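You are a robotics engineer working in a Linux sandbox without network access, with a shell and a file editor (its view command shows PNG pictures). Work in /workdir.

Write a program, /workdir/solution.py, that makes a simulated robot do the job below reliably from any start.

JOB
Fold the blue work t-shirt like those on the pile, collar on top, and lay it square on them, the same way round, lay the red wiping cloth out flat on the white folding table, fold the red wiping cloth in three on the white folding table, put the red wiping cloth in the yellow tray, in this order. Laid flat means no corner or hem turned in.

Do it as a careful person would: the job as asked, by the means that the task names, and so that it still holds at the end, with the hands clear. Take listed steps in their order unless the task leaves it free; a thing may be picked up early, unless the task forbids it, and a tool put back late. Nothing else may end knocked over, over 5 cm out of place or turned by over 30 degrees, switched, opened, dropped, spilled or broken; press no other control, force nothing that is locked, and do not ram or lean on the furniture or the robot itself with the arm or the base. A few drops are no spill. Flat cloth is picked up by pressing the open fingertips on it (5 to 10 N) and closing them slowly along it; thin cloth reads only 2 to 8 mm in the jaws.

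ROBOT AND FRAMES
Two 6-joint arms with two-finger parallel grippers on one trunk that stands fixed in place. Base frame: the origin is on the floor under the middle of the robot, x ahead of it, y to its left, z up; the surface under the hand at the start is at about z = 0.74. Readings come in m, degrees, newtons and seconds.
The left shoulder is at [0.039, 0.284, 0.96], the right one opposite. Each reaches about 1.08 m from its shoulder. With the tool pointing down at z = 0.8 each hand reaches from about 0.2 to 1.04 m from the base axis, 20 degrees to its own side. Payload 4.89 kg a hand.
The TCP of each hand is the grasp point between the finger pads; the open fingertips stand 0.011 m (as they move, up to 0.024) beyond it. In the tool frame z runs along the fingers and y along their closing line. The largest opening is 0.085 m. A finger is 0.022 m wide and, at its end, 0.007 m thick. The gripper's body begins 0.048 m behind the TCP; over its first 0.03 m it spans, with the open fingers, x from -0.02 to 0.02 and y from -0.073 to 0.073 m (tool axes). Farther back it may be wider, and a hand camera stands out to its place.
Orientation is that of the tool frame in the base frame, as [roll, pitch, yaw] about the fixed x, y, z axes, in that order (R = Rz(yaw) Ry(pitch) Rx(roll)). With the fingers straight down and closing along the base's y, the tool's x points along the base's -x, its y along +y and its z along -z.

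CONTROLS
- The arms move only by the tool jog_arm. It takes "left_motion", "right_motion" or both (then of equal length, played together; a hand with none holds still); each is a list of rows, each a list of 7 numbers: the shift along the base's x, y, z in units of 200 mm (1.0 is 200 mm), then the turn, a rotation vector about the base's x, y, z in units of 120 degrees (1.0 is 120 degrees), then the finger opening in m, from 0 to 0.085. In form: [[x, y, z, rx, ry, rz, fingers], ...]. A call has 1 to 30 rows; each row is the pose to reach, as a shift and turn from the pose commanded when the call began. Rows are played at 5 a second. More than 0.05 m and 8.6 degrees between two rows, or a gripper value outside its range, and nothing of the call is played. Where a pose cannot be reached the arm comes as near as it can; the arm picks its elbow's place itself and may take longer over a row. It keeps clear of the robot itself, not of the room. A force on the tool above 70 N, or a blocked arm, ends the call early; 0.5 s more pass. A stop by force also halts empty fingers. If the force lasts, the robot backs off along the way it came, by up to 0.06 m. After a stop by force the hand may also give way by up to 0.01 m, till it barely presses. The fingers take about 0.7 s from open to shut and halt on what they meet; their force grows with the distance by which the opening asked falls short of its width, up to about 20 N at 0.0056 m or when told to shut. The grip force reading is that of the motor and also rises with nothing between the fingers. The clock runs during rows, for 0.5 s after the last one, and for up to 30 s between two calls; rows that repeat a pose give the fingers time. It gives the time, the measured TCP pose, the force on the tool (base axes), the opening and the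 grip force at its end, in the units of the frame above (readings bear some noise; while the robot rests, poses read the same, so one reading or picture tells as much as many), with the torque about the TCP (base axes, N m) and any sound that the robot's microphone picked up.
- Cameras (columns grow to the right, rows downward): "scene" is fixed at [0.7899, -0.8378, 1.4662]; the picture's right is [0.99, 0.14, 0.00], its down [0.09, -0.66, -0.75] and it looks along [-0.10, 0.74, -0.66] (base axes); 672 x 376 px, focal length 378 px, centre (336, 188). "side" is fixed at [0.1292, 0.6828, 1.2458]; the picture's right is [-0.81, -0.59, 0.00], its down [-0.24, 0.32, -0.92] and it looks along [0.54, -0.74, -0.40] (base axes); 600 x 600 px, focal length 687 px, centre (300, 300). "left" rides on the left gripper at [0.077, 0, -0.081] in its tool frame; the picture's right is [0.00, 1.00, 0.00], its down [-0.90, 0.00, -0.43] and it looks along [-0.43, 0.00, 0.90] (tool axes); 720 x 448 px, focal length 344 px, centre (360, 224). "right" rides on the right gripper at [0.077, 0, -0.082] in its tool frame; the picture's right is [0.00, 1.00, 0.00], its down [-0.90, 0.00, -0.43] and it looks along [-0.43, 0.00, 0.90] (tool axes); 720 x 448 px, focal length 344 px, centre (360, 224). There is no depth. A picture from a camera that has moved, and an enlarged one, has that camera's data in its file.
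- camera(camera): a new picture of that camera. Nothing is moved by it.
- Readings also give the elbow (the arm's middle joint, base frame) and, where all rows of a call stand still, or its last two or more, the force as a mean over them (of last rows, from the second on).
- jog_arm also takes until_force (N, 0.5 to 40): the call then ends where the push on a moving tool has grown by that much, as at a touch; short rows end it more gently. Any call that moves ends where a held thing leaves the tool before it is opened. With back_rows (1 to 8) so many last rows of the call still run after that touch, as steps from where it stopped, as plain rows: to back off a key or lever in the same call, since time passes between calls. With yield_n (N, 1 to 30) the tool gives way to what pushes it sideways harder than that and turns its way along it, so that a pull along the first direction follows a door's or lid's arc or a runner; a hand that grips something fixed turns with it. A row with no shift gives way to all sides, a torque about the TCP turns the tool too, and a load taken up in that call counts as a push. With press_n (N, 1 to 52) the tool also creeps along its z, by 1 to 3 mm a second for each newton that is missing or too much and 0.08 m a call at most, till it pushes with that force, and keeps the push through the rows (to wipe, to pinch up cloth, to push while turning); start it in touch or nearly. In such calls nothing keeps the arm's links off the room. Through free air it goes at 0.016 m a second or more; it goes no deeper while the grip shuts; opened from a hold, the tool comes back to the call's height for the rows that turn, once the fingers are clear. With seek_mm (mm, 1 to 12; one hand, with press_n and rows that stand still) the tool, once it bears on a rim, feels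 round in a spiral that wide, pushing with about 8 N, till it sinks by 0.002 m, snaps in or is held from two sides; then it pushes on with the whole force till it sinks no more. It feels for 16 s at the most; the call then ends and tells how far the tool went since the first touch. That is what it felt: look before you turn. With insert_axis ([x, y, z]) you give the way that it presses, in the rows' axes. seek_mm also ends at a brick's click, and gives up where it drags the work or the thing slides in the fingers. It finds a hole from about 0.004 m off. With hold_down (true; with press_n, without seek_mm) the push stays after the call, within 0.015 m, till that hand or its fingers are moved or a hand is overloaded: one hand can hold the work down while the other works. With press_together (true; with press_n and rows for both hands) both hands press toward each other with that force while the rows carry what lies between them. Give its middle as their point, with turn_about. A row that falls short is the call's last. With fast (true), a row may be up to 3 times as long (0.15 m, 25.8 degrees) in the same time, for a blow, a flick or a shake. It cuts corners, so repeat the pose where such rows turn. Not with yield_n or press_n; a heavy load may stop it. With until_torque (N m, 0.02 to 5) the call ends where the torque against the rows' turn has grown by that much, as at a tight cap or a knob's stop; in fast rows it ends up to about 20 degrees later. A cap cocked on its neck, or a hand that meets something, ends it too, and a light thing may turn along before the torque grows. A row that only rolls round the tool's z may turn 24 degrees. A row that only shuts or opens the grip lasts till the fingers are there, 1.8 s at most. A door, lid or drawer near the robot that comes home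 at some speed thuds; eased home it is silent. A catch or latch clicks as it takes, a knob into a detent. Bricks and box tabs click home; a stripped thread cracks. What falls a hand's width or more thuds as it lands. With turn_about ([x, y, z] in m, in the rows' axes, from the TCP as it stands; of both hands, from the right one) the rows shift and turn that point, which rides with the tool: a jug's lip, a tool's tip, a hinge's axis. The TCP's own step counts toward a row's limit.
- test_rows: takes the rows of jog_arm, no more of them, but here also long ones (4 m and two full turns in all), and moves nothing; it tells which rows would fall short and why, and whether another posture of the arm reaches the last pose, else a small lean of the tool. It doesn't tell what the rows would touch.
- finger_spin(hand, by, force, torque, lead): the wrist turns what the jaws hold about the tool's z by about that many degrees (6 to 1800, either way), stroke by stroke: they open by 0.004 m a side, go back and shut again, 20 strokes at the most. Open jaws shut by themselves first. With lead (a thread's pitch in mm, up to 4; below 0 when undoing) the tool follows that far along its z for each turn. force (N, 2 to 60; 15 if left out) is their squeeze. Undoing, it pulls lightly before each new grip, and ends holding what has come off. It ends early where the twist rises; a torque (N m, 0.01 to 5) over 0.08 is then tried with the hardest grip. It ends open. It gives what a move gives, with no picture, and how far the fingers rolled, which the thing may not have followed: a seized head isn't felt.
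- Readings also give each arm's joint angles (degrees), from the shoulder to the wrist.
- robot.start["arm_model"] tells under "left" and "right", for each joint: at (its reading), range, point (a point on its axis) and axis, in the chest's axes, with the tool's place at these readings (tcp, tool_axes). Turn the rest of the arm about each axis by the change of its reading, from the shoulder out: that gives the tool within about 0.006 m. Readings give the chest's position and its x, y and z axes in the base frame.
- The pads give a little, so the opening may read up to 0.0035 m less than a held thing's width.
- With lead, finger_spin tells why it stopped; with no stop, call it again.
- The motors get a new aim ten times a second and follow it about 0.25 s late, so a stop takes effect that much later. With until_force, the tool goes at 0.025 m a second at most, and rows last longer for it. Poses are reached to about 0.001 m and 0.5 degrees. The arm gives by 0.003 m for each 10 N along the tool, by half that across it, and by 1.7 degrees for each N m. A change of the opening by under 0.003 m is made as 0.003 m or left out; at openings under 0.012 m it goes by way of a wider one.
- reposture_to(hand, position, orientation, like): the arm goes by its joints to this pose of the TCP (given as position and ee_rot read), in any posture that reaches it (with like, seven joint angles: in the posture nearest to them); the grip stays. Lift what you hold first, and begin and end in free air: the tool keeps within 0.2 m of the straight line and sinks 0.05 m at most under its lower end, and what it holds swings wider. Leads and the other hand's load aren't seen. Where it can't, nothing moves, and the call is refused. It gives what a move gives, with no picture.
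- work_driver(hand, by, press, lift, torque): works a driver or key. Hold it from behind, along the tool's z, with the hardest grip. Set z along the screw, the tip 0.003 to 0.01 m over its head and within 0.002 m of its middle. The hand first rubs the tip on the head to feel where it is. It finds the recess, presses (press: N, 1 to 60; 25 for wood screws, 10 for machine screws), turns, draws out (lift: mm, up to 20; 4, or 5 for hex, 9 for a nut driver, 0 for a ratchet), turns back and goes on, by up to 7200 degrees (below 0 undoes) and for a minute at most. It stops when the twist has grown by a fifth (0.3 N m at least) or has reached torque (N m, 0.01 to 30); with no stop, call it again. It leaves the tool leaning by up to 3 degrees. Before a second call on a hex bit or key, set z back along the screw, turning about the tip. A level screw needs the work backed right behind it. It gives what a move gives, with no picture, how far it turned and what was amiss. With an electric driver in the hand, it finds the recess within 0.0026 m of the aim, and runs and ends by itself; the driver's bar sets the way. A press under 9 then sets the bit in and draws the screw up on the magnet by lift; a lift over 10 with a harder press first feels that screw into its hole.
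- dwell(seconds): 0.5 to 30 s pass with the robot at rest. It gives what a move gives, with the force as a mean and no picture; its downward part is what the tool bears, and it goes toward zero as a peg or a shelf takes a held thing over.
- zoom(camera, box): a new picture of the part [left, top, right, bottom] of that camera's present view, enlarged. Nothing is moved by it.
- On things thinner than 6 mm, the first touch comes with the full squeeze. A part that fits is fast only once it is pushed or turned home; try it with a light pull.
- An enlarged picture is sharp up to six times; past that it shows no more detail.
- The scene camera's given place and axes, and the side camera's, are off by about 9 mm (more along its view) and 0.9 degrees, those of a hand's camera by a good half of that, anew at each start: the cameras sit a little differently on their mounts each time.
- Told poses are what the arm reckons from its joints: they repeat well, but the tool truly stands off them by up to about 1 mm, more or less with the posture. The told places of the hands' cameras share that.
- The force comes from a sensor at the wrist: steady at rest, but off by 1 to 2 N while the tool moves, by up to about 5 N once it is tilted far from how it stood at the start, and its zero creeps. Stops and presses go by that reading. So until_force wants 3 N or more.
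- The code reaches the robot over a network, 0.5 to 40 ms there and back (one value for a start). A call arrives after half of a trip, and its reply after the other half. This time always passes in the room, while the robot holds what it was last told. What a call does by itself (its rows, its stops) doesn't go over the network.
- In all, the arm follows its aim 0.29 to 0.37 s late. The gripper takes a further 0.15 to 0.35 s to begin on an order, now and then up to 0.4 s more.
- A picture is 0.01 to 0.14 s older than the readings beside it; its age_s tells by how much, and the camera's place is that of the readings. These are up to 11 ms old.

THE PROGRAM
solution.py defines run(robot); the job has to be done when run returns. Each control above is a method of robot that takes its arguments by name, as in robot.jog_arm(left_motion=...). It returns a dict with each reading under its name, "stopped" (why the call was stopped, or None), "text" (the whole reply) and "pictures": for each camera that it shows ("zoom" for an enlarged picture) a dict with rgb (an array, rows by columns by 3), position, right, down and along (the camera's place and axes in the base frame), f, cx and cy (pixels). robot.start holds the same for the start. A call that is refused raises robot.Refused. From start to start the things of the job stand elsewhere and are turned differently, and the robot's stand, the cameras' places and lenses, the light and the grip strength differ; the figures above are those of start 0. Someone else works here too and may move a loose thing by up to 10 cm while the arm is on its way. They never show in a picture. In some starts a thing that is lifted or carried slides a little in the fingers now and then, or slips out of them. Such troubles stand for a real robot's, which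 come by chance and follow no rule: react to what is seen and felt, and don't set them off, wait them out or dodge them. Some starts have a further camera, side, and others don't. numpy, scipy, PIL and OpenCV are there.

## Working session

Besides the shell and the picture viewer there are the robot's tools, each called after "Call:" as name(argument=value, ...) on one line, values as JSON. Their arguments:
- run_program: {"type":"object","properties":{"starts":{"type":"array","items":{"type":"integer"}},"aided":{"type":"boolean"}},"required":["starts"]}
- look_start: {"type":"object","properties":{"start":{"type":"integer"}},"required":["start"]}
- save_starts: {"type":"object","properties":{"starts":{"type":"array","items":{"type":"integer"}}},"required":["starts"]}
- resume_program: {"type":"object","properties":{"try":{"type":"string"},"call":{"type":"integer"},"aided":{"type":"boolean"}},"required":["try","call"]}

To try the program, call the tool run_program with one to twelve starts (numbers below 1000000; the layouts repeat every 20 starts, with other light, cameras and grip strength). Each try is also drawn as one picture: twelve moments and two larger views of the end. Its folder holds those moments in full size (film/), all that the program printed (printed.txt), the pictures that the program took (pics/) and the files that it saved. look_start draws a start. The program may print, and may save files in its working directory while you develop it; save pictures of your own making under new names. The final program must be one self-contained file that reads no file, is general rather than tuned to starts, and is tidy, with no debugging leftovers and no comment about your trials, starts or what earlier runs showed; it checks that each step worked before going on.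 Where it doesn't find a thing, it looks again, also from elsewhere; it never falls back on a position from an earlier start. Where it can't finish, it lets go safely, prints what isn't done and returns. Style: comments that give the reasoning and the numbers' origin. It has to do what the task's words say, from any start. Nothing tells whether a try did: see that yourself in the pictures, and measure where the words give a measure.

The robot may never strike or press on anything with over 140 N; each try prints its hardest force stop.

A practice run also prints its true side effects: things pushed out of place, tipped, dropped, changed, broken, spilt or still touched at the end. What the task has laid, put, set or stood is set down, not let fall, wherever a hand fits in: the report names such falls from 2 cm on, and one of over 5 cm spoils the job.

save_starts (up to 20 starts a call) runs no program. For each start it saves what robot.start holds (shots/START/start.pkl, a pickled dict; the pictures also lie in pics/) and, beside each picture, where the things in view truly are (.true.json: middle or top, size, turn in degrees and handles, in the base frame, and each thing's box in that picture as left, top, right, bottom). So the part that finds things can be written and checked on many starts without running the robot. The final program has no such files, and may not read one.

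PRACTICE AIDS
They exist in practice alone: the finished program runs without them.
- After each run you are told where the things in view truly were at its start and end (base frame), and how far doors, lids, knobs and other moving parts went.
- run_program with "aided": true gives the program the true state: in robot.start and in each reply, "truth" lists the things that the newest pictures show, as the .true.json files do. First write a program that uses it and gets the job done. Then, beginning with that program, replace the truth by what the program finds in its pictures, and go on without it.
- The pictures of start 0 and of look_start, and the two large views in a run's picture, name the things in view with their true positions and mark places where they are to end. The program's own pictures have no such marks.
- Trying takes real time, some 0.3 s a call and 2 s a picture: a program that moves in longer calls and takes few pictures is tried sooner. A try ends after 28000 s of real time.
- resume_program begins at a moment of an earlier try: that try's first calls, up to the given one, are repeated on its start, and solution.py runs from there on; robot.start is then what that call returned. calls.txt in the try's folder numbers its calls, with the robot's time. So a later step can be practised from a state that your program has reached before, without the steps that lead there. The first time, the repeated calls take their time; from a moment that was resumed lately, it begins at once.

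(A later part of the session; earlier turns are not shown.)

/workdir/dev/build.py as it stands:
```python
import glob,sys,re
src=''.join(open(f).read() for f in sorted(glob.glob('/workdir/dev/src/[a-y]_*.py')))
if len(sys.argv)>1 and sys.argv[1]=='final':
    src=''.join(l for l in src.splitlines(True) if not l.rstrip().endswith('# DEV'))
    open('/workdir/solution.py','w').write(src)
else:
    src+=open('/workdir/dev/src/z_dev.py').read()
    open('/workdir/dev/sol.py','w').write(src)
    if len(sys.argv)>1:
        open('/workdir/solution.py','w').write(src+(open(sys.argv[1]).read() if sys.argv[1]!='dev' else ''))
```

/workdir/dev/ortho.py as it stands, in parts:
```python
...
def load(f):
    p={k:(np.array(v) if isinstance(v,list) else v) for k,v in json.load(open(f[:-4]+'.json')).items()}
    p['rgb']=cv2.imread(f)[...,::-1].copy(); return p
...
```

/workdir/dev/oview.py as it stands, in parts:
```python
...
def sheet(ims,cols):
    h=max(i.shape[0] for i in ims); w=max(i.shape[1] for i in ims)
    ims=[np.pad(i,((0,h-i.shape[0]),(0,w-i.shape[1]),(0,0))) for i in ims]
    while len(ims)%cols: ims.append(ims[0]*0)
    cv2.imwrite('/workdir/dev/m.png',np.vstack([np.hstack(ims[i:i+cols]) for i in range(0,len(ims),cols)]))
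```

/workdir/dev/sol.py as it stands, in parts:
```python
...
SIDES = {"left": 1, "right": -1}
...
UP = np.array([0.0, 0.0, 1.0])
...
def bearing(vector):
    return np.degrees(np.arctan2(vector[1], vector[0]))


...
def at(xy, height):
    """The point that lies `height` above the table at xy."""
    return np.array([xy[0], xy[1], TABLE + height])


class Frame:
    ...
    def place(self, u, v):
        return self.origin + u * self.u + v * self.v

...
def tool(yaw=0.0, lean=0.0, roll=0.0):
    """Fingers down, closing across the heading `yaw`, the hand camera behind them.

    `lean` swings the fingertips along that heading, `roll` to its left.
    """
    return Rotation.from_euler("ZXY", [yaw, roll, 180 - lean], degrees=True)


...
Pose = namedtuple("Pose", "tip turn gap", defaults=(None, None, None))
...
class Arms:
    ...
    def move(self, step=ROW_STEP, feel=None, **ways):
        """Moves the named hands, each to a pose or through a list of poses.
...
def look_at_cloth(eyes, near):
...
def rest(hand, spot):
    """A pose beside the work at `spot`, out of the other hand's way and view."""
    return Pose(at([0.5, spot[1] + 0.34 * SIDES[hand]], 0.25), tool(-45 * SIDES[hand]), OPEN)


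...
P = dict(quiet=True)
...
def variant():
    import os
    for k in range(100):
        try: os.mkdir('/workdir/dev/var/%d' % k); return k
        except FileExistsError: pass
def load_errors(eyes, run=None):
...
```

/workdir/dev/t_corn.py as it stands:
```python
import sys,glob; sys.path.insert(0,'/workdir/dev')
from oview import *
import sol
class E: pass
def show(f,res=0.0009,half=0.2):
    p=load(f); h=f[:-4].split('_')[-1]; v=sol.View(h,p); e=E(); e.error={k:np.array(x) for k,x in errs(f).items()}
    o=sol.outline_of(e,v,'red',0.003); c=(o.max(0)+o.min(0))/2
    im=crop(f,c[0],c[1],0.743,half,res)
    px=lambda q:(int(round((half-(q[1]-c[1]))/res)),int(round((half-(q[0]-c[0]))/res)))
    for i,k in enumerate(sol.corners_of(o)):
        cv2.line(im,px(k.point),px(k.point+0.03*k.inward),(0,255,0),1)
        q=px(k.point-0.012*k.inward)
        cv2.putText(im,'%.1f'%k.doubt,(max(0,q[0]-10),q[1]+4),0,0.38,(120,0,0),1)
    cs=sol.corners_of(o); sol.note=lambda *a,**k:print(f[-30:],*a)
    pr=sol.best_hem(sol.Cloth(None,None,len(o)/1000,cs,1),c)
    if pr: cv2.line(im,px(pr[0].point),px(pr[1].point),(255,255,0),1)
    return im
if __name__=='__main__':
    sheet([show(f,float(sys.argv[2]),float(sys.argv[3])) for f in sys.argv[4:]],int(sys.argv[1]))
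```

Call:
run_program(starts=[0,1,2,3,4,6,7,8,9,10,11,12], aided=true)

```text
start 0: the program ran to its end; ended at 419 s after 167 calls; force stops 0; side effects: none; picture: runs/064_start0/film.png
truly, at the start (base frame, m): blue work t-shirt middle [0.668, 0.21, 0.742], its own corners (two of the hem, then the upper outer ends) [[0.301, 0.459, 0.742], [0.301, -0.039, 0.742], [0.85, -0.152, 0.741], [0.85, 0.572, 0.741]], the middle of its top edge [0.982, 0.21, 0.742], 100% lying open; red wiping cloth middle [0.533, -0.16, 0.756], its own corners [[0.472, -0.106, 0.741], [0.426, -0.196, 0.741], [0.664, -0.199, 0.741], [0.529, -0.052, 0.741]], 34% lying open; white folding table top [0.655, 0.212, 0.74], turned 90.0 degrees; wiper tray top [0.839, -0.328, 0.744], turned -83.0 degrees; green plug middle [0.411, -0.528, 0.747], turned 90.0 degrees; yellow tray middle [0.839, -0.328, 0.755], turned -83.0 degrees; green lead middle [0.521, -0.56, 0.743]; green plug middle [0.411, -0.592, 0.747], turned 90.0 degrees
truly, at the end (base frame, m): blue work t-shirt middle [0.82, 0.612, 0.78], its own corners (two of the hem, then the upper outer ends) [[0.759, 0.571, 0.741], [0.863, 0.659, 0.741], [0.884, 0.618, 0.741], [0.743, 0.744, 0.752]], the middle of its top edge [0.894, 0.656, 0.743], 15% lying open; red wiping cloth middle [0.762, 0.043, 0.75], its own corners [[0.772, -0.132, 0.746], [0.702, -0.031, 0.756], [0.804, 0.154, 0.772], [0.73, 0.054, 0.741]], 34% lying open; white folding table top [0.655, 0.212, 0.74], turned 90.0 degrees; wiper tray top [0.839, -0.328, 0.744], turned -83.0 degrees; folded blue t-shirt middle [0.494, 0.646, 0.769], turned -87.0 degrees; folded blue t-shirt middle [0.499, 0.653, 0.75], turned -90.0 degrees
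run:1230 | flatten_cloth:983 Unfinished("the wiping cloth doesn't lie flat")

start 1: the program ran to its end; ended at 252 s after 109 calls; force stops 0; side effects: none; picture: runs/064_start1/film.png
truly, at the start (base frame, m): blue work t-shirt middle [0.618, 0.11, 0.742], its own corners (two of the hem, then the upper outer ends) [[0.251, 0.359, 0.742], [0.251, -0.139, 0.742], [0.8, -0.252, 0.741], [0.8, 0.472, 0.741]], the middle of its top edge [0.932, 0.11, 0.742], 100% lying open; red wiping cloth middle [0.483, -0.26, 0.756], its own corners [[0.422, -0.206, 0.741], [0.376, -0.296, 0.741], [0.614, -0.299, 0.741], [0.479, -0.152, 0.741]], 34% lying open; white folding table top [0.605, 0.112, 0.74], turned 90.0 degrees; wiper tray top [0.688, -0.458, 0.744], turned -86.0 degrees; yellow tray middle [0.688, -0.458, 0.755], turned -86.0 degrees
truly, at the end (base frame, m): blue work t-shirt middle [0.808, 0.518, 0.784], its own corners (two of the hem, then the upper outer ends) [[0.753, 0.465, 0.742], [0.839, 0.542, 0.744], [0.852, 0.517, 0.741], [0.749, 0.647, 0.741]], the middle of its top edge [0.874, 0.523, 0.748], 13% lying open; red wiping cloth middle [0.555, -0.001, 0.742], its own corners [[0.445, 0.124, 0.741], [0.41, -0.13, 0.741], [0.697, -0.131, 0.741], [0.699, 0.131, 0.741]], 97% lying open; white folding table top [0.605, 0.112, 0.74], turned 90.0 degrees; wiper tray top [0.688, -0.458, 0.744], turned -86.0 degrees; folded blue t-shirt middle [0.45, 0.558, 0.769], turned -89.0 degrees; folded blue t-shirt middle [0.456, 0.564, 0.75], turned -92.0 degrees

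start 2: the program ran to its end; ended at 337 s after 140 calls; force stops 0; side effects: none; picture: runs/064_start2/film.png
truly, at the start (base frame, m): blue work t-shirt middle [0.618, 0.16, 0.742], its own corners (two of the hem, then the upper outer ends) [[0.251, 0.409, 0.742], [0.251, -0.089, 0.742], [0.801, -0.202, 0.741], [0.8, 0.522, 0.741]], the middle of its top edge [0.931, 0.16, 0.742], 100% lying open; red wiping cloth middle [0.482, -0.21, 0.757], its own corners [[0.422, -0.155, 0.741], [0.376, -0.246, 0.741], [0.614, -0.257, 0.773], [0.478, -0.1, 0.741]], 33% lying open; white folding table top [0.605, 0.163, 0.74], turned 90.0 degrees; wiper tray top [0.755, -0.345, 0.744], turned -90.0 degrees; yellow tray middle [0.755, -0.345, 0.755], turned -90.0 degrees; green lead middle [0.471, -0.61, 0.743]
truly, at the end (base frame, m): blue work t-shirt middle [0.796, 0.572, 0.784], its own corners (two of the hem, then the upper outer ends) [[0.779, 0.536, 0.742], [0.842, 0.619, 0.741], [0.838, 0.604, 0.744], [0.768, 0.67, 0.741]], the middle of its top edge [0.87, 0.544, 0.749], 12% lying open; red wiping cloth middle [0.569, 0.007, 0.742], its own corners [[0.7, 0.158, 0.741], [0.436, 0.147, 0.742], [0.442, -0.139, 0.743], [0.701, -0.138, 0.741]], 100% lying open; white folding table top [0.605, 0.163, 0.74], turned 90.0 degrees; wiper tray top [0.755, -0.345, 0.744], turned -90.0 degrees; folded blue t-shirt middle [0.446, 0.554, 0.769], turned -87.0 degrees; folded blue t-shirt middle [0.451, 0.561, 0.75], turned -90.0 degrees

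start 3: the program ran to its end; ended at 337 s after 153 calls; force stops 0; side effects: none; picture: runs/064_start3/film.png
truly, at the start (base frame, m): blue work t-shirt middle [0.668, 0.26, 0.742], its own corners (two of the hem, then the upper outer ends) [[0.301, 0.509, 0.742], [0.301, 0.011, 0.742], [0.85, -0.102, 0.741], [0.85, 0.622, 0.741]], the middle of its top edge [0.982, 0.26, 0.742], 100% lying open; red wiping cloth middle [0.532, -0.11, 0.757], its own corners [[0.472, -0.055, 0.741], [0.426, -0.146, 0.741], [0.664, -0.157, 0.773], [0.528, 0.0, 0.741]], 33% lying open; white folding table top [0.655, 0.262, 0.74], turned 90.0 degrees; wiper tray top [0.805, -0.245, 0.744], turned -90.0 degrees; yellow tray middle [0.805, -0.245, 0.755], turned -90.0 degrees; green lead middle [0.521, -0.51, 0.743]
truly, at the end (base frame, m): blue work t-shirt middle [0.809, 0.659, 0.783], its own corners (two of the hem, then the upper outer ends) [[0.785, 0.638, 0.741], [0.853, 0.73, 0.742], [0.851, 0.679, 0.741], [0.763, 0.787, 0.741]], the middle of its top edge [0.894, 0.661, 0.755], 13% lying open; red wiping cloth middle [0.583, 0.123, 0.742], its own corners [[0.455, -0.027, 0.744], [0.712, -0.015, 0.757], [0.703, 0.274, 0.741], [0.449, 0.26, 0.741]], 98% lying open; white folding table top [0.655, 0.262, 0.74], turned 90.0 degrees; wiper tray top [0.805, -0.245, 0.744], turned -90.0 degrees; folded blue t-shirt middle [0.503, 0.711, 0.769], turned -88.0 degrees; folded blue t-shirt middle [0.508, 0.717, 0.75], turned -91.0 degrees

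start 4: the program ran to its end; ended at 234 s after 96 calls; force stops 0; side effects: none; picture: runs/064_start4/film.png
truly, at the start (base frame, m): blue work t-shirt middle [0.618, 0.16, 0.742], its own corners (two of the hem, then the upper outer ends) [[0.251, 0.409, 0.742], [0.251, -0.089, 0.742], [0.8, -0.202, 0.741], [0.8, 0.522, 0.741]], the middle of its top edge [0.932, 0.16, 0.742], 100% lying open; red wiping cloth middle [0.482, -0.21, 0.757], its own corners [[0.422, -0.155, 0.741], [0.376, -0.246, 0.741], [0.614, -0.257, 0.773], [0.478, -0.1, 0.741]], 33% lying open; white folding table top [0.605, 0.162, 0.74], turned 90.0 degrees; wiper tray top [0.755, -0.345, 0.744], turned -90.0 degrees; yellow tray middle [0.755, -0.345, 0.755], turned -90.0 degrees; green lead middle [0.471, -0.61, 0.743]; green plug middle [0.361, -0.578, 0.747], turned 90.0 degrees
truly, at the end (base frame, m): blue work t-shirt middle [0.808, 0.559, 0.782], its own corners (two of the hem, then the upper outer ends) [[0.713, 0.537, 0.742], [0.856, 0.599, 0.741], [0.875, 0.533, 0.741], [0.752, 0.679, 0.745]], the middle of its top edge [0.871, 0.582, 0.755], 13% lying open; red wiping cloth middle [0.581, 0.018, 0.741], its own corners [[0.432, 0.143, 0.742], [0.439, -0.118, 0.741], [0.734, -0.105, 0.741], [0.72, 0.157, 0.743]], 100% lying open; white folding table top [0.605, 0.162, 0.74], turned 90.0 degrees; wiper tray top [0.755, -0.345, 0.744], turned -90.0 degrees; folded blue t-shirt middle [0.448, 0.61, 0.769], turned -91.0 degrees; folded blue t-shirt middle [0.454, 0.616, 0.75], turned -93.0 degrees

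start 6: the program ran to its end; ended at 428 s after 149 calls; force stops 0; side effects: none; picture: runs/064_start6/film.png
truly, at the start (base frame, m): blue work t-shirt middle [0.618, 0.16, 0.742], its own corners (two of the hem, then the upper outer ends) [[0.251, 0.409, 0.742], [0.251, -0.089, 0.742], [0.8, -0.202, 0.741], [0.8, 0.522, 0.741]], the middle of its top edge [0.932, 0.16, 0.742], 100% lying open; red wiping cloth middle [0.481, -0.21, 0.757], its own corners [[0.422, -0.155, 0.741], [0.376, -0.246, 0.741], [0.612, -0.251, 0.773], [0.479, -0.102, 0.741]], 33% lying open; white folding table top [0.605, 0.162, 0.74], turned 90.0 degrees; wiper tray top [0.776, -0.336, 0.744], turned -89.0 degrees; yellow tray middle [0.776, -0.336, 0.755], turned -89.0 degrees
truly, at the end (base frame, m): blue work t-shirt middle [0.813, 0.548, 0.777], its own corners (two of the hem, then the upper outer ends) [[0.728, 0.483, 0.755], [0.763, 0.463, 0.747], [0.819, 0.539, 0.758], [0.77, 0.683, 0.746]], the middle of its top edge [0.96, 0.557, 0.76], 25% lying open; red wiping cloth middle [0.558, -0.033, 0.742], its own corners [[0.466, -0.2, 0.741], [0.638, -0.147, 0.741], [0.661, 0.135, 0.741], [0.405, 0.085, 0.741]], 94% lying open; white folding table top [0.605, 0.162, 0.74], turned 90.0 degrees; wiper tray top [0.776, -0.336, 0.744], turned -89.0 degrees; folded blue t-shirt middle [0.449, 0.606, 0.769], turned -89.0 degrees; folded blue t-shirt middle [0.454, 0.612, 0.75], turned -91.0 degrees
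run:1230 | flatten_cloth:983 Unfinished("the wiping cloth doesn't lie flat")

start 7: the program ran to its end; ended at 320 s after 139 calls; force stops 0; side effects: none; picture: runs/064_start7/film.png
truly, at the start (base frame, m): blue work t-shirt middle [0.618, 0.21, 0.742], its own corners (two of the hem, then the upper outer ends) [[0.251, 0.459, 0.742], [0.251, -0.039, 0.742], [0.8, -0.152, 0.741], [0.8, 0.572, 0.741]], the middle of its top edge [0.932, 0.21, 0.742], 100% lying open; red wiping cloth middle [0.482, -0.16, 0.757], its own corners [[0.422, -0.105, 0.741], [0.376, -0.196, 0.741], [0.614, -0.207, 0.773], [0.478, -0.05, 0.741]], 33% lying open; white folding table top [0.605, 0.212, 0.74], turned 90.0 degrees; wiper tray top [0.755, -0.295, 0.744], turned -90.0 degrees; yellow tray middle [0.755, -0.295, 0.755], turned -90.0 degrees; green lead middle [0.471, -0.56, 0.743]; green plug middle [0.361, -0.528, 0.747], turned 90.0 degrees
truly, at the end (base frame, m): blue work t-shirt middle [0.804, 0.598, 0.781], its own corners (two of the hem, then the upper outer ends) [[0.761, 0.568, 0.741], [0.829, 0.642, 0.741], [0.85, 0.66, 0.741], [0.728, 0.724, 0.743]], the middle of its top edge [0.876, 0.598, 0.756], 13% lying open; red wiping cloth middle [0.556, 0.084, 0.741], its own corners [[0.4, 0.206, 0.741], [0.416, -0.051, 0.741], [0.712, -0.041, 0.742], [0.69, 0.219, 0.751]], 100% lying open; white folding table top [0.605, 0.212, 0.74], turned 90.0 degrees; wiper tray top [0.755, -0.295, 0.744], turned -90.0 degrees; folded blue t-shirt middle [0.438, 0.648, 0.769], turned -85.0 degrees; folded blue t-shirt middle [0.443, 0.655, 0.75], turned -87.0 degrees

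start 8: the program ran to its end; ended at 388 s after 154 calls; force stops 0; side effects: none; picture: runs/064_start8/film.png
truly, at the start (base frame, m): blue work t-shirt middle [0.618, 0.06, 0.742], its own corners (two of the hem, then the upper outer ends) [[0.251, 0.309, 0.742], [0.251, -0.189, 0.742], [0.801, -0.302, 0.741], [0.8, 0.422, 0.741]], the middle of its top edge [0.931, 0.06, 0.742], 100% lying open; red wiping cloth middle [0.482, -0.31, 0.757], its own corners [[0.422, -0.255, 0.741], [0.376, -0.346, 0.741], [0.614, -0.357, 0.773], [0.478, -0.2, 0.741]], 33% lying open; white folding table top [0.605, 0.063, 0.74], turned 90.0 degrees; wiper tray top [0.755, -0.445, 0.744], turned -90.0 degrees; yellow tray middle [0.755, -0.445, 0.755], turned -90.0 degrees
truly, at the end (base frame, m): blue work t-shirt middle [0.791, 0.443, 0.779], its own corners (two of the hem, then the upper outer ends) [[0.761, 0.451, 0.741], [0.814, 0.448, 0.741], [0.874, 0.427, 0.741], [0.832, 0.543, 0.741]], the middle of its top edge [0.825, 0.534, 0.76], 14% lying open; red wiping cloth middle [0.701, -0.001, 0.741], its own corners [[0.571, -0.145, 0.741], [0.828, -0.15, 0.741], [0.833, 0.141, 0.741], [0.587, 0.134, 0.752]], 98% lying open; white folding table top [0.605, 0.063, 0.74], turned 90.0 degrees; wiper tray top [0.755, -0.445, 0.744], turned -90.0 degrees; folded blue t-shirt middle [0.445, 0.474, 0.769], turned -86.0 degrees; folded blue t-shirt middle [0.45, 0.481, 0.75], turned -89.0 degrees
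run:1230 | flatten_cloth:983 Unfinished("the wiping cloth doesn't lie flat")

start 9: the program ran to its end; ended at 275 s after 115 calls; force stops 0; side effects: none; picture: runs/064_start9/film.png
truly, at the start (base frame, m): blue work t-shirt middle [0.568, 0.11, 0.742], its own corners (two of the hem, then the upper outer ends) [[0.201, 0.359, 0.742], [0.201, -0.139, 0.742], [0.75, -0.252, 0.741], [0.75, 0.472, 0.741]], the middle of its top edge [0.882, 0.11, 0.742], 100% lying open; red wiping cloth middle [0.433, -0.26, 0.756], its own corners [[0.372, -0.206, 0.741], [0.326, -0.296, 0.741], [0.564, -0.299, 0.741], [0.429, -0.152, 0.741]], 34% lying open; white folding table top [0.555, 0.112, 0.74], turned 90.0 degrees; wiper tray top [0.762, -0.474, 0.744], turned 5.0 degrees; yellow tray middle [0.762, -0.474, 0.755], turned 5.0 degrees; green lead middle [0.421, -0.66, 0.743]
truly, at the end (base frame, m): blue work t-shirt middle [0.738, 0.506, 0.781], its own corners (two of the hem, then the upper outer ends) [[0.641, 0.523, 0.742], [0.764, 0.557, 0.741], [0.811, 0.514, 0.741], [0.692, 0.649, 0.741]], the middle of its top edge [0.798, 0.549, 0.748], 15% lying open; red wiping cloth middle [0.577, 0.0, 0.741], its own corners [[0.429, 0.129, 0.741], [0.449, -0.116, 0.741], [0.727, -0.125, 0.741], [0.718, 0.132, 0.754]], 100% lying open; white folding table top [0.555, 0.112, 0.74], turned 90.0 degrees; wiper tray top [0.762, -0.474, 0.744], turned 5.0 degrees; folded blue t-shirt middle [0.394, 0.531, 0.769], turned -89.0 degrees; folded blue t-shirt middle [0.399, 0.538, 0.75], turned -91.0 degrees

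start 10: the program ran to its end; ended at 321 s after 132 calls; force stops 0; side effects: none; picture: runs/064_start10/film.png
truly, at the start (base frame, m): blue work t-shirt middle [0.668, 0.16, 0.742], its own corners (two of the hem, then the upper outer ends) [[0.301, 0.409, 0.742], [0.301, -0.089, 0.742], [0.85, -0.202, 0.741], [0.85, 0.522, 0.741]], the middle of its top edge [0.982, 0.16, 0.742], 100% lying open; red wiping cloth middle [0.532, -0.21, 0.757], its own corners [[0.472, -0.155, 0.741], [0.426, -0.246, 0.741], [0.664, -0.257, 0.773], [0.528, -0.1, 0.741]], 33% lying open; white folding table top [0.655, 0.162, 0.74], turned 90.0 degrees; wiper tray top [0.805, -0.345, 0.744], turned -90.0 degrees; yellow tray middle [0.805, -0.345, 0.755], turned -90.0 degrees; green lead middle [0.521, -0.61, 0.743]; green plug middle [0.411, -0.578, 0.747], turned 90.0 degrees
truly, at the end (base frame, m): blue work t-shirt middle [0.814, 0.575, 0.783], its own corners (two of the hem, then the upper outer ends) [[0.794, 0.536, 0.742], [0.863, 0.604, 0.741], [0.861, 0.596, 0.744], [0.757, 0.683, 0.741]], the middle of its top edge [0.887, 0.586, 0.759], 12% lying open; red wiping cloth middle [0.602, 0.011, 0.741], its own corners [[0.465, 0.141, 0.741], [0.454, -0.118, 0.741], [0.711, -0.123, 0.741], [0.714, 0.143, 0.741]], 95% lying open; white folding table top [0.655, 0.162, 0.74], turned 90.0 degrees; wiper tray top [0.805, -0.345, 0.744], turned -90.0 degrees; folded blue t-shirt middle [0.49, 0.573, 0.769], turned -86.0 degrees; folded blue t-shirt middle [0.495, 0.58, 0.75], turned -88.0 degrees

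start 11: the program ran to its end; ended at 450 s after 176 calls; force stops 0; side effects: none; picture: runs/064_start11/film.png
truly, at the start (base frame, m): blue work t-shirt middle [0.568, 0.16, 0.742], its own corners (two of the hem, then the upper outer ends) [[0.201, 0.409, 0.742], [0.201, -0.089, 0.742], [0.75, -0.202, 0.741], [0.75, 0.522, 0.741]], the middle of its top edge [0.882, 0.16, 0.742], 100% lying open; red wiping cloth middle [0.433, -0.21, 0.756], its own corners [[0.372, -0.156, 0.741], [0.326, -0.246, 0.741], [0.564, -0.249, 0.741], [0.429, -0.102, 0.741]], 34% lying open; white folding table top [0.555, 0.162, 0.74], turned 90.0 degrees; wiper tray top [0.735, -0.417, 0.744], turned -94.0 degrees; yellow tray middle [0.735, -0.417, 0.755], turned -94.0 degrees
truly, at the end (base frame, m): blue work t-shirt middle [0.761, 0.563, 0.781], its own corners (two of the hem, then the upper outer ends) [[0.649, 0.556, 0.741], [0.781, 0.58, 0.742], [0.836, 0.524, 0.741], [0.683, 0.699, 0.741]], the middle of its top edge [0.841, 0.591, 0.75], 13% lying open; red wiping cloth middle [0.458, 0.0, 0.742], its own corners [[0.325, 0.141, 0.741], [0.569, 0.126, 0.741], [0.588, -0.149, 0.741], [0.345, -0.122, 0.741]], 96% lying open; white folding table top [0.555, 0.162, 0.74], turned 90.0 degrees; wiper tray top [0.735, -0.417, 0.744], turned -94.0 degrees; folded blue t-shirt middle [0.4, 0.606, 0.769], turned -87.0 degrees; folded blue t-shirt middle [0.406, 0.613, 0.75], turned -89.0 degrees
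run:1230 | flatten_cloth:983 Unfinished("the wiping cloth doesn't lie flat")

start 12: the program ran to its end; ended at 331 s after 133 calls; force stops 0; side effects: wiper is still touched; picture: runs/064_start12/film.png
truly, at the start (base frame, m): blue work t-shirt middle [0.718, 0.21, 0.742], its own corners (two of the hem, then the upper outer ends) [[0.351, 0.459, 0.742], [0.351, -0.039, 0.742], [0.9, -0.152, 0.741], [0.9, 0.572, 0.741]], the middle of its top edge [1.032, 0.21, 0.742], 100% lying open; red wiping cloth middle [0.582, -0.16, 0.757], its own corners [[0.522, -0.105, 0.741], [0.476, -0.196, 0.741], [0.714, -0.207, 0.773], [0.578, -0.05, 0.741]], 33% lying open; white folding table top [0.705, 0.212, 0.74], turned 90.0 degrees; wiper tray top [0.855, -0.295, 0.744], turned -90.0 degrees; yellow tray middle [0.855, -0.295, 0.755], turned -90.0 degrees; folded blue t-shirt middle [0.539, 0.655, 0.769], turned -90.0 degrees; green lead middle [0.571, -0.56, 0.743]; green plug middle [0.461, -0.528, 0.747], turned 90.0 degrees; folded blue t-shirt middle [0.545, 0.661, 0.75], turned -93.0 degrees
truly, at the end (base frame, m): blue work t-shirt middle [0.79, 0.614, 0.783], its own corners (two of the hem, then the upper outer ends) [[0.798, 0.583, 0.741], [0.873, 0.685, 0.742], [0.85, 0.645, 0.741], [0.791, 0.719, 0.741]], the middle of its top edge [0.88, 0.63, 0.759], 16% lying open; red wiping cloth middle [0.457, -0.038, 0.884], its own corners [[0.426, -0.131, 0.839], [0.463, -0.073, 1.02], [0.495, 0.016, 0.8], [0.418, -0.031, 0.741]], 21% lying open; white folding table top [0.705, 0.212, 0.74], turned 90.0 degrees; wiper tray top [0.855, -0.295, 0.744], turned -90.0 degrees
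run:1230 | flatten_cloth:979 | let_go:215 | move:185 Interrupted('stopped in row 1 (left hand): the held thing left the tool; the commanded pose is now the measured one')
```

```bash
cd /workdir; python3 dev/build.py; cat > dev/cl.py <<'E'
import sys,re
for d in sys.argv[1:]:
    out=[]; op=''
    for l in open(d+'/log.txt'):
        if 'TRUTH red' in l: op=re.findall(r'lies_open ([\d.]+)',l); op=op[0] if op else ''
        m=re.match(r'cloth .*area 0\.0(\d+) box \S+ (\S+) (\S+) fill (\S+) shade (\S+) corners ?(.*)',l)
        if m:
            c=m[6].split(); out.append('%s'%m[1]+('/%d'%round(100*float(m[5]))+('c%s'%c[3] if len(c)>3 else 'c-') if int(m[1])>660 else '')+('f%d'%round(100*float(m[4])) if 200<int(m[1])<300 and max(float(m[2]),float(m[3]))>0.25 else '')+('(%s)'%op if op and int(m[1])>660 else ''))
        elif l.startswith('apart'): out.append('L'+('+' if l.split()[3][0]!='-' else '-')+l.split()[1][2:])
        elif l.startswith('smooth'): out.append('S')
        elif l.startswith('flip'): out.append('F')
        elif l.startswith('variant'): out.append('v'+l.split()[1])
        elif l.startswith('trouble'): out.append('!'+l[8:30].strip()+'!')
        elif l.startswith('gaps'): out.append('g'+'/'.join(str(round(1000*float(x))) for x in l.split()[1:]))
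    print(d.split('/')[-1][4:],*out)
E
python3 dev/cl.py runs/064_* | sort -k2,2 -s
```

```text
start2 v0 242 347 339 L-183 466 !stopped in row 25 (lef! 275f81 L+227 307 L-233 702/86c6.4(0.92) S 743/93c1.3(0.98) !FLAT! L-24 693/90c4.8(0.92) S 745/92c2.4(0.96) L+25 710/89c1.9(0.93) S 747/94c1.8(0.99) L-244 681/90c4.3(0.9) S 743/92c1.9(0.98) L+246 651 S 755/94c2.2(1.0)
start4 v0 243 357 L-206 739/95c1.0(0.97) !FLAT! L-205 731/91c1.5(0.95) S 759/94c2.2(1.0) L+22 696/82c1.7(0.91) S 756/95c1.7(0.99) L-216 718/94c4.6(0.94) S 756/94c0.9(1.0) L+223 667/80c3.6(0.88) S 763/94c3.5(1.0)
start9 v0 247 L-2 696/87c6.1(0.91) S 735/92c1.8(0.96) L+195 637 S 755/94c1.8(1.0) !FLAT! L-231 704/92c1.8(0.92) S 760/94c1.4(1.0) L+22 694/81c1.2(0.88) S 764/94c3.8(1.0) L-217 678/70c5.3(0.89) S 765/94c3.9(1.0) L+215 687/82c1.9(0.9) S 766/95c4.3(1.0)
start12 v1 244 516 L+256 690/95c4.0(0.9) S 761/95c2.8(1.0) L-255 740/93c3.1(0.97) S 757/94c2.5(0.99) !a pinch stayed empty! 748/93c2.4(0.98) L+261 !stopped in row 14 (rig! 757/95c3.4(0.99) L-247 688/83c3.6(0.88) S 757/94c4.7(0.99) L+251 741/92c4.7(0.95) S 763/96c4.6(1.0) L+252 742/91c4.8(0.97) S 765/95c4.6(1.0) !stopped in row 12 (lef!
start6 v1 236 318 326 !no second corner could! 339 !a pinch stayed empty! 338 !a pinch stayed empty! 340 !a pinch stayed empty! 348 !a pinch stayed empty! 355 !a pinch stayed empty! 359 !a pinch stayed empty! 361 !a pinch stayed empty! 359 !a pinch stayed empty! 360 !a pinch stayed empty! 367 !a pinch stayed empty! 370 L-23 655 S 711/86c3.4(0.94) !a pinch stayed empty! 707/85c3.5(0.94)
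start8 v1 245 !stopped in row 5 (left! 265 L+287 506 !a pinch stayed empty! 541 !a pinch stayed empty! 570 !a pinch stayed empty! 577 !a pinch stayed empty! 587 !a pinch stayed empty! 580 !a pinch stayed empty! 587 !a pinch stayed empty! 601 !a pinch stayed empty! 603 !a pinch stayed empty! 606 L-252 737/91c6.0(0.95) S 756/94c4.0(1.0) !a pinch stayed empty! 747/91c6.9(0.98)
start1 v2 248 L-178 431 L+192 617 S 733/94c1.3(0.96) !FLAT! L-223 660 S 756/92c1.4(0.97) L+219 614 S 754/90c1.5(0.99) L-212 669/88c3.5(0.89) S 764/91c1.6(1.0) L+213 616 S 730/94c3.8(0.97)
start10 v2 241 332 L-234 645 L+216 647 S 729/92c2.3(0.97) L-233 677/75c1.1(0.89) S 709/91c1.0(0.95) !FLAT! L-214 604 S 665/93c1.3(0.87) L+214 644 S 758/95c1.5(1.0) L-221 671/78c1.5(0.88) S 711/93c1.0(0.95) L+214 603 S 709/94c1.8(0.95)
start3 v2 245 534 L+187 506 L-226 603 S 687/84c2.4(0.89) L+218 645 S 746/88c4.1(0.98) L-252 662/78c5.3(0.85) S 764/92c2.0(1.0) !FLAT! L-239 639 S 753/91c-(0.98) L+252 649 S 756/93c1.8(0.98) L-238 675/90c3.2(0.89) S 753/93c1.5(0.97) L+26 568 S 749/93c2.9(0.98)
start0 v3 247 L-199 639 S !stopped in row 2 (left! 639 L+188 380 L-207 597 L+185 681/95c4.0(0.89) S 742/91c3.4(0.95) L-216 732/95c3.4(0.96) S 747/95c4.4(0.97) L+218 707/95c4.8(0.92) S 759/94c5.3(1.0) !stopped in row 1 (left! 133 090 !no second corner could! 146 242f73 L-208 239f64 L-246 255f66
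start11 v3 249 !stopped in row 1 (righ! 182 245 L+195 328 L-322 264f54 L-346 264f62 304 301 L+284 417 L-26 680/82c5.0(0.89) S 740/84c4.3(0.97) L-254 752/83c2.6(0.98) S 755/89c3.1(0.98) L+231 695/87c5.0(0.9) S 755/90c4.3(0.96) L-256 690/83c3.2(0.89) S 756/89c4.6(0.98) L+239 737/90c3.4(0.96)
start7 v3 244 346 344 L-182 531 S !stopped in row 2 (left! 531 L+217 679/81c1.5(0.9) S 760/95c1.3(0.99) !FLAT! L-216 748/95c3.7(0.99) S 765/96c2.4(1.0) L+22 763/95c1.8(1.0) S 766/96c1.0(1.0) L-213 704/94c7.0(0.92) S 770/96c2.6(0.99) L+215 760/95c1.9(0.99) S 768/96c1.6(1.0)
```

```bash
cd /workdir; for s in 2 0 7 11 12 8; do echo "== $s"; grep -B1 "^trouble stopped" runs/064_start$s/log.txt | grep -v "^trouble\|^--" | sed -E 's/ real +[0-9]+//; s/err [0-9.]+ //g; s/; the commanded.*//' | cut -c1-260; done; python3 - <<'E'
import sys,glob; sys.path.insert(0,'/workdir/dev')
from t_corn import *
import io,contextlib
ims=[]
for s,k in ((4,-1),(9,-1),(9,-3),(3,-1),(8,-2),(11,-1),(7,-1),(10,-1),(1,-1),(6,-1)):
    got=[f for f in sorted(glob.glob('/workdir/runs/064_start%d/pics/*right.png'%s)) if abs(load(f)['position'][2]-1.28)<0.004]
    with contextlib.redirect_stdout(io.StringIO()): ims.append(show(got[k],0.0011,0.18))
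sheet(ims,5)
E
```

```text
== 2
 98.9 rows 25 l [0.549 0.153 0.777] F [1.8, 1.2, -1.4] gap 0.0000  stopped in row 25 (left hand): the held thing left the tool
== 0
 55.2 rows  2 l [0.547 0.11  0.754] F [-0.2, 1.4, 0.2] gap 0.0699 r [ 0.57  -0.014  0.765] F [0.8, -0.6, -0.3] gap 0.0722  stopped in row 2 (left hand): the arm was blocked (hand on the other arm)
267.4 rows  4 l [0.418 0.198 1.048] F [1.1, 0.1, -0.2] gap 0.0000 r [ 0.417 -0.074  1.047] F [0.6, 0.9, -0.3] gap 0.0030 {'until_force': 4} stopped in row 1 (left hand): the held thing left the tool
== 7
 89.2 rows  2 l [0.517 0.123 0.755] F [2.2, 4.3, -1.3] gap 0.0699 r [0.509 0.003 0.775] F [-0.4, -3.1, 0.3] gap 0.0699  stopped in row 2 (left hand): the arm was blocked (hand on the other arm)
== 11
 39.8 rows  4 l [0.379 0.13  1.047] F [-0.9, -0.4, -1.2] gap 0.0125 r [ 0.38  -0.105  1.048] F [-0.9, 0.4, 1.0] gap 0.0000 {'until_force': 4} stopped in row 1 (right hand): the held thing left the tool
== 12
174.2 rows 14 l [0.483 0.193 0.749] F [1.2, -0.3, 0.0] gap 0.0025 r [ 0.484 -0.068  0.751] F [0.1, 0.8, -0.1] gap 0.0000  stopped in row 14 (right hand): the held thing left the tool
330.5 rows 12 l [0.467 0.185 1.047] F [0.3, -0.9, 0.0] gap 0.0000 r [ 0.466 -0.06   1.046] F [0.2, 1.0, -0.5] gap 0.0028  stopped in row 12 (left hand): the held thing left the tool
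== 8
 38.0 rows 14 l [ 0.497 -0.118  0.779] F [0.2, 0.2, -0.3] gap 0.0000  stopped in row 5 (left hand): the held thing left the tool
```

View /workdir/dev/m.png

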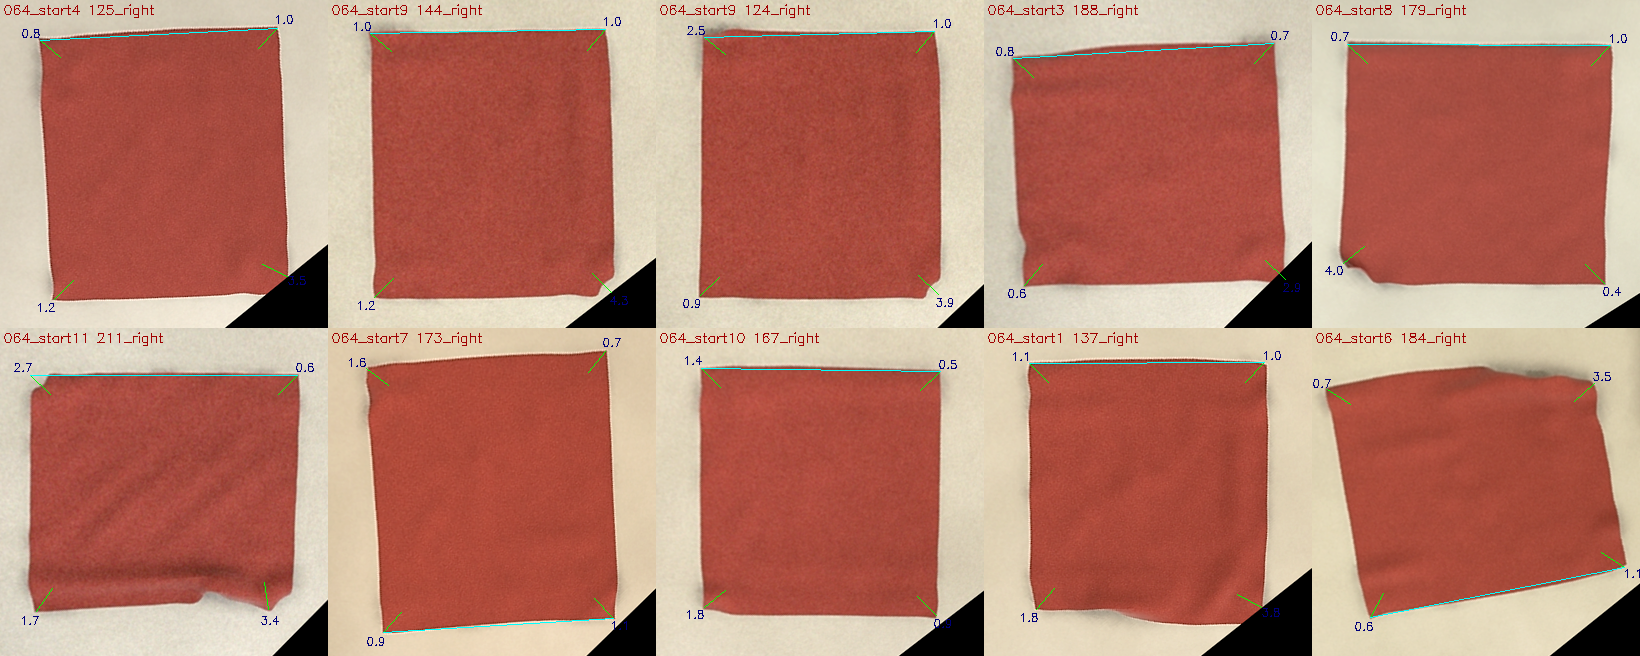

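```bash
cd /workdir; cat > dev/e11.py <<'E'

def brush(arms, box, end, h):
    ways = {}
    for hand, side in SIDES.items():
        corner = box.frame.place(end * box.length / 2, side * box.width / 2)
        out = (end * box.frame.u + side * box.frame.v) / np.sqrt(2)
        turn = tool((bearing(out) + 180) % 180 - 90)
        a, b = at(corner - 0.075 * out, h), at(corner + 0.06 * out, h)
        ways[hand] = [Pose(a + 0.03 * UP, turn, 0.0), Pose(a), Pose(b), Pose(b + 0.05 * UP)]
    arms.move(**{k: [w[0]._replace(tip=w[0].tip + 0.06 * UP), w[0]] for k, w in ways.items()})
    arms.move(step=0.015, **{k: w[1:3] for k, w in ways.items()})
    arms.move(**{k: w[3] for k, w in ways.items()})
@guarded
def run(arms, eyes):
    load_errors(eyes); P['quiet'] = False
    h = (0.0035, 0.002)[variant() % 2]
    spot = np.array([0.55, 0.06])
    cloth = look_at_cloth(eyes, np.array([0.49, 0.07]))
    for end in (-1, -1, 1):
        brush(arms, cloth.box, end, h)
        arms.move(left=rest('left', spot))
        cloth = look_at_cloth(eyes, cloth.box.frame.origin)
E
rm -rf dev/var/*; python3 dev/build.py dev/e11.py; tail -14 runs/063_start107/calls.txt | cut -c1-100 | head -4
```

```text
182 426.6 s jog_arm
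183 426.6 s camera
184 429.7 s jog_arm
185 429.7 s camera
```

```bash
cd /workdir; ls; ls dev dev/src; wc -l dev/src/*; cat dev/build.py
```

```text
dev
pics
runs
shots
solution.py
start0
dev:
__pycache__
build.py
cl.py
cl.sh
e1.py
e10.py
e11.py
e12.py
e2.py
e3.py
e4.py
e4lib.py
e5.py
e6.py
e7.py
e8.py
e9.py
exp_fold1.py
lib.py
m.png
m1.png
meas.py
mont.py
ortho.py
oview.py
packs.py
s1.py
scenes0.png
scenes1.png
seq.py
sides.png
sol.py
src
src_bak1
src_bak2
t_cal.py
t_col.py
t_corn.py
t_edge.py
t_pair.py
t_pile.py
t_reach.py
v_carry.py
var

dev/src:
a_motion.py
b_sight.py
c_shirt.py
d_cloth.py
e_tray.py
f_run.py
z_dev.py
  218 dev/src/a_motion.py
  236 dev/src/b_sight.py
  246 dev/src/c_shirt.py
  283 dev/src/d_cloth.py
  150 dev/src/e_tray.py
   30 dev/src/f_run.py
   56 dev/src/z_dev.py
 1219 total
import glob,sys,re
src=''.join(open(f).read() for f in sorted(glob.glob('/workdir/dev/src/[a-y]_*.py')))
if len(sys.argv)>1 and sys.argv[1]=='final':
    src=''.join(l for l in src.splitlines(True) if not l.rstrip().endswith('# DEV'))
    open('/workdir/solution.py','w').write(src)
else:
    src+=open('/workdir/dev/src/z_dev.py').read()
    open('/workdir/dev/sol.py','w').write(src)
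    if len(sys.argv)>1:
        open('/workdir/solution.py','w').write(src+(open(sys.argv[1]).read() if sys.argv[1]!='dev' else ''))
```

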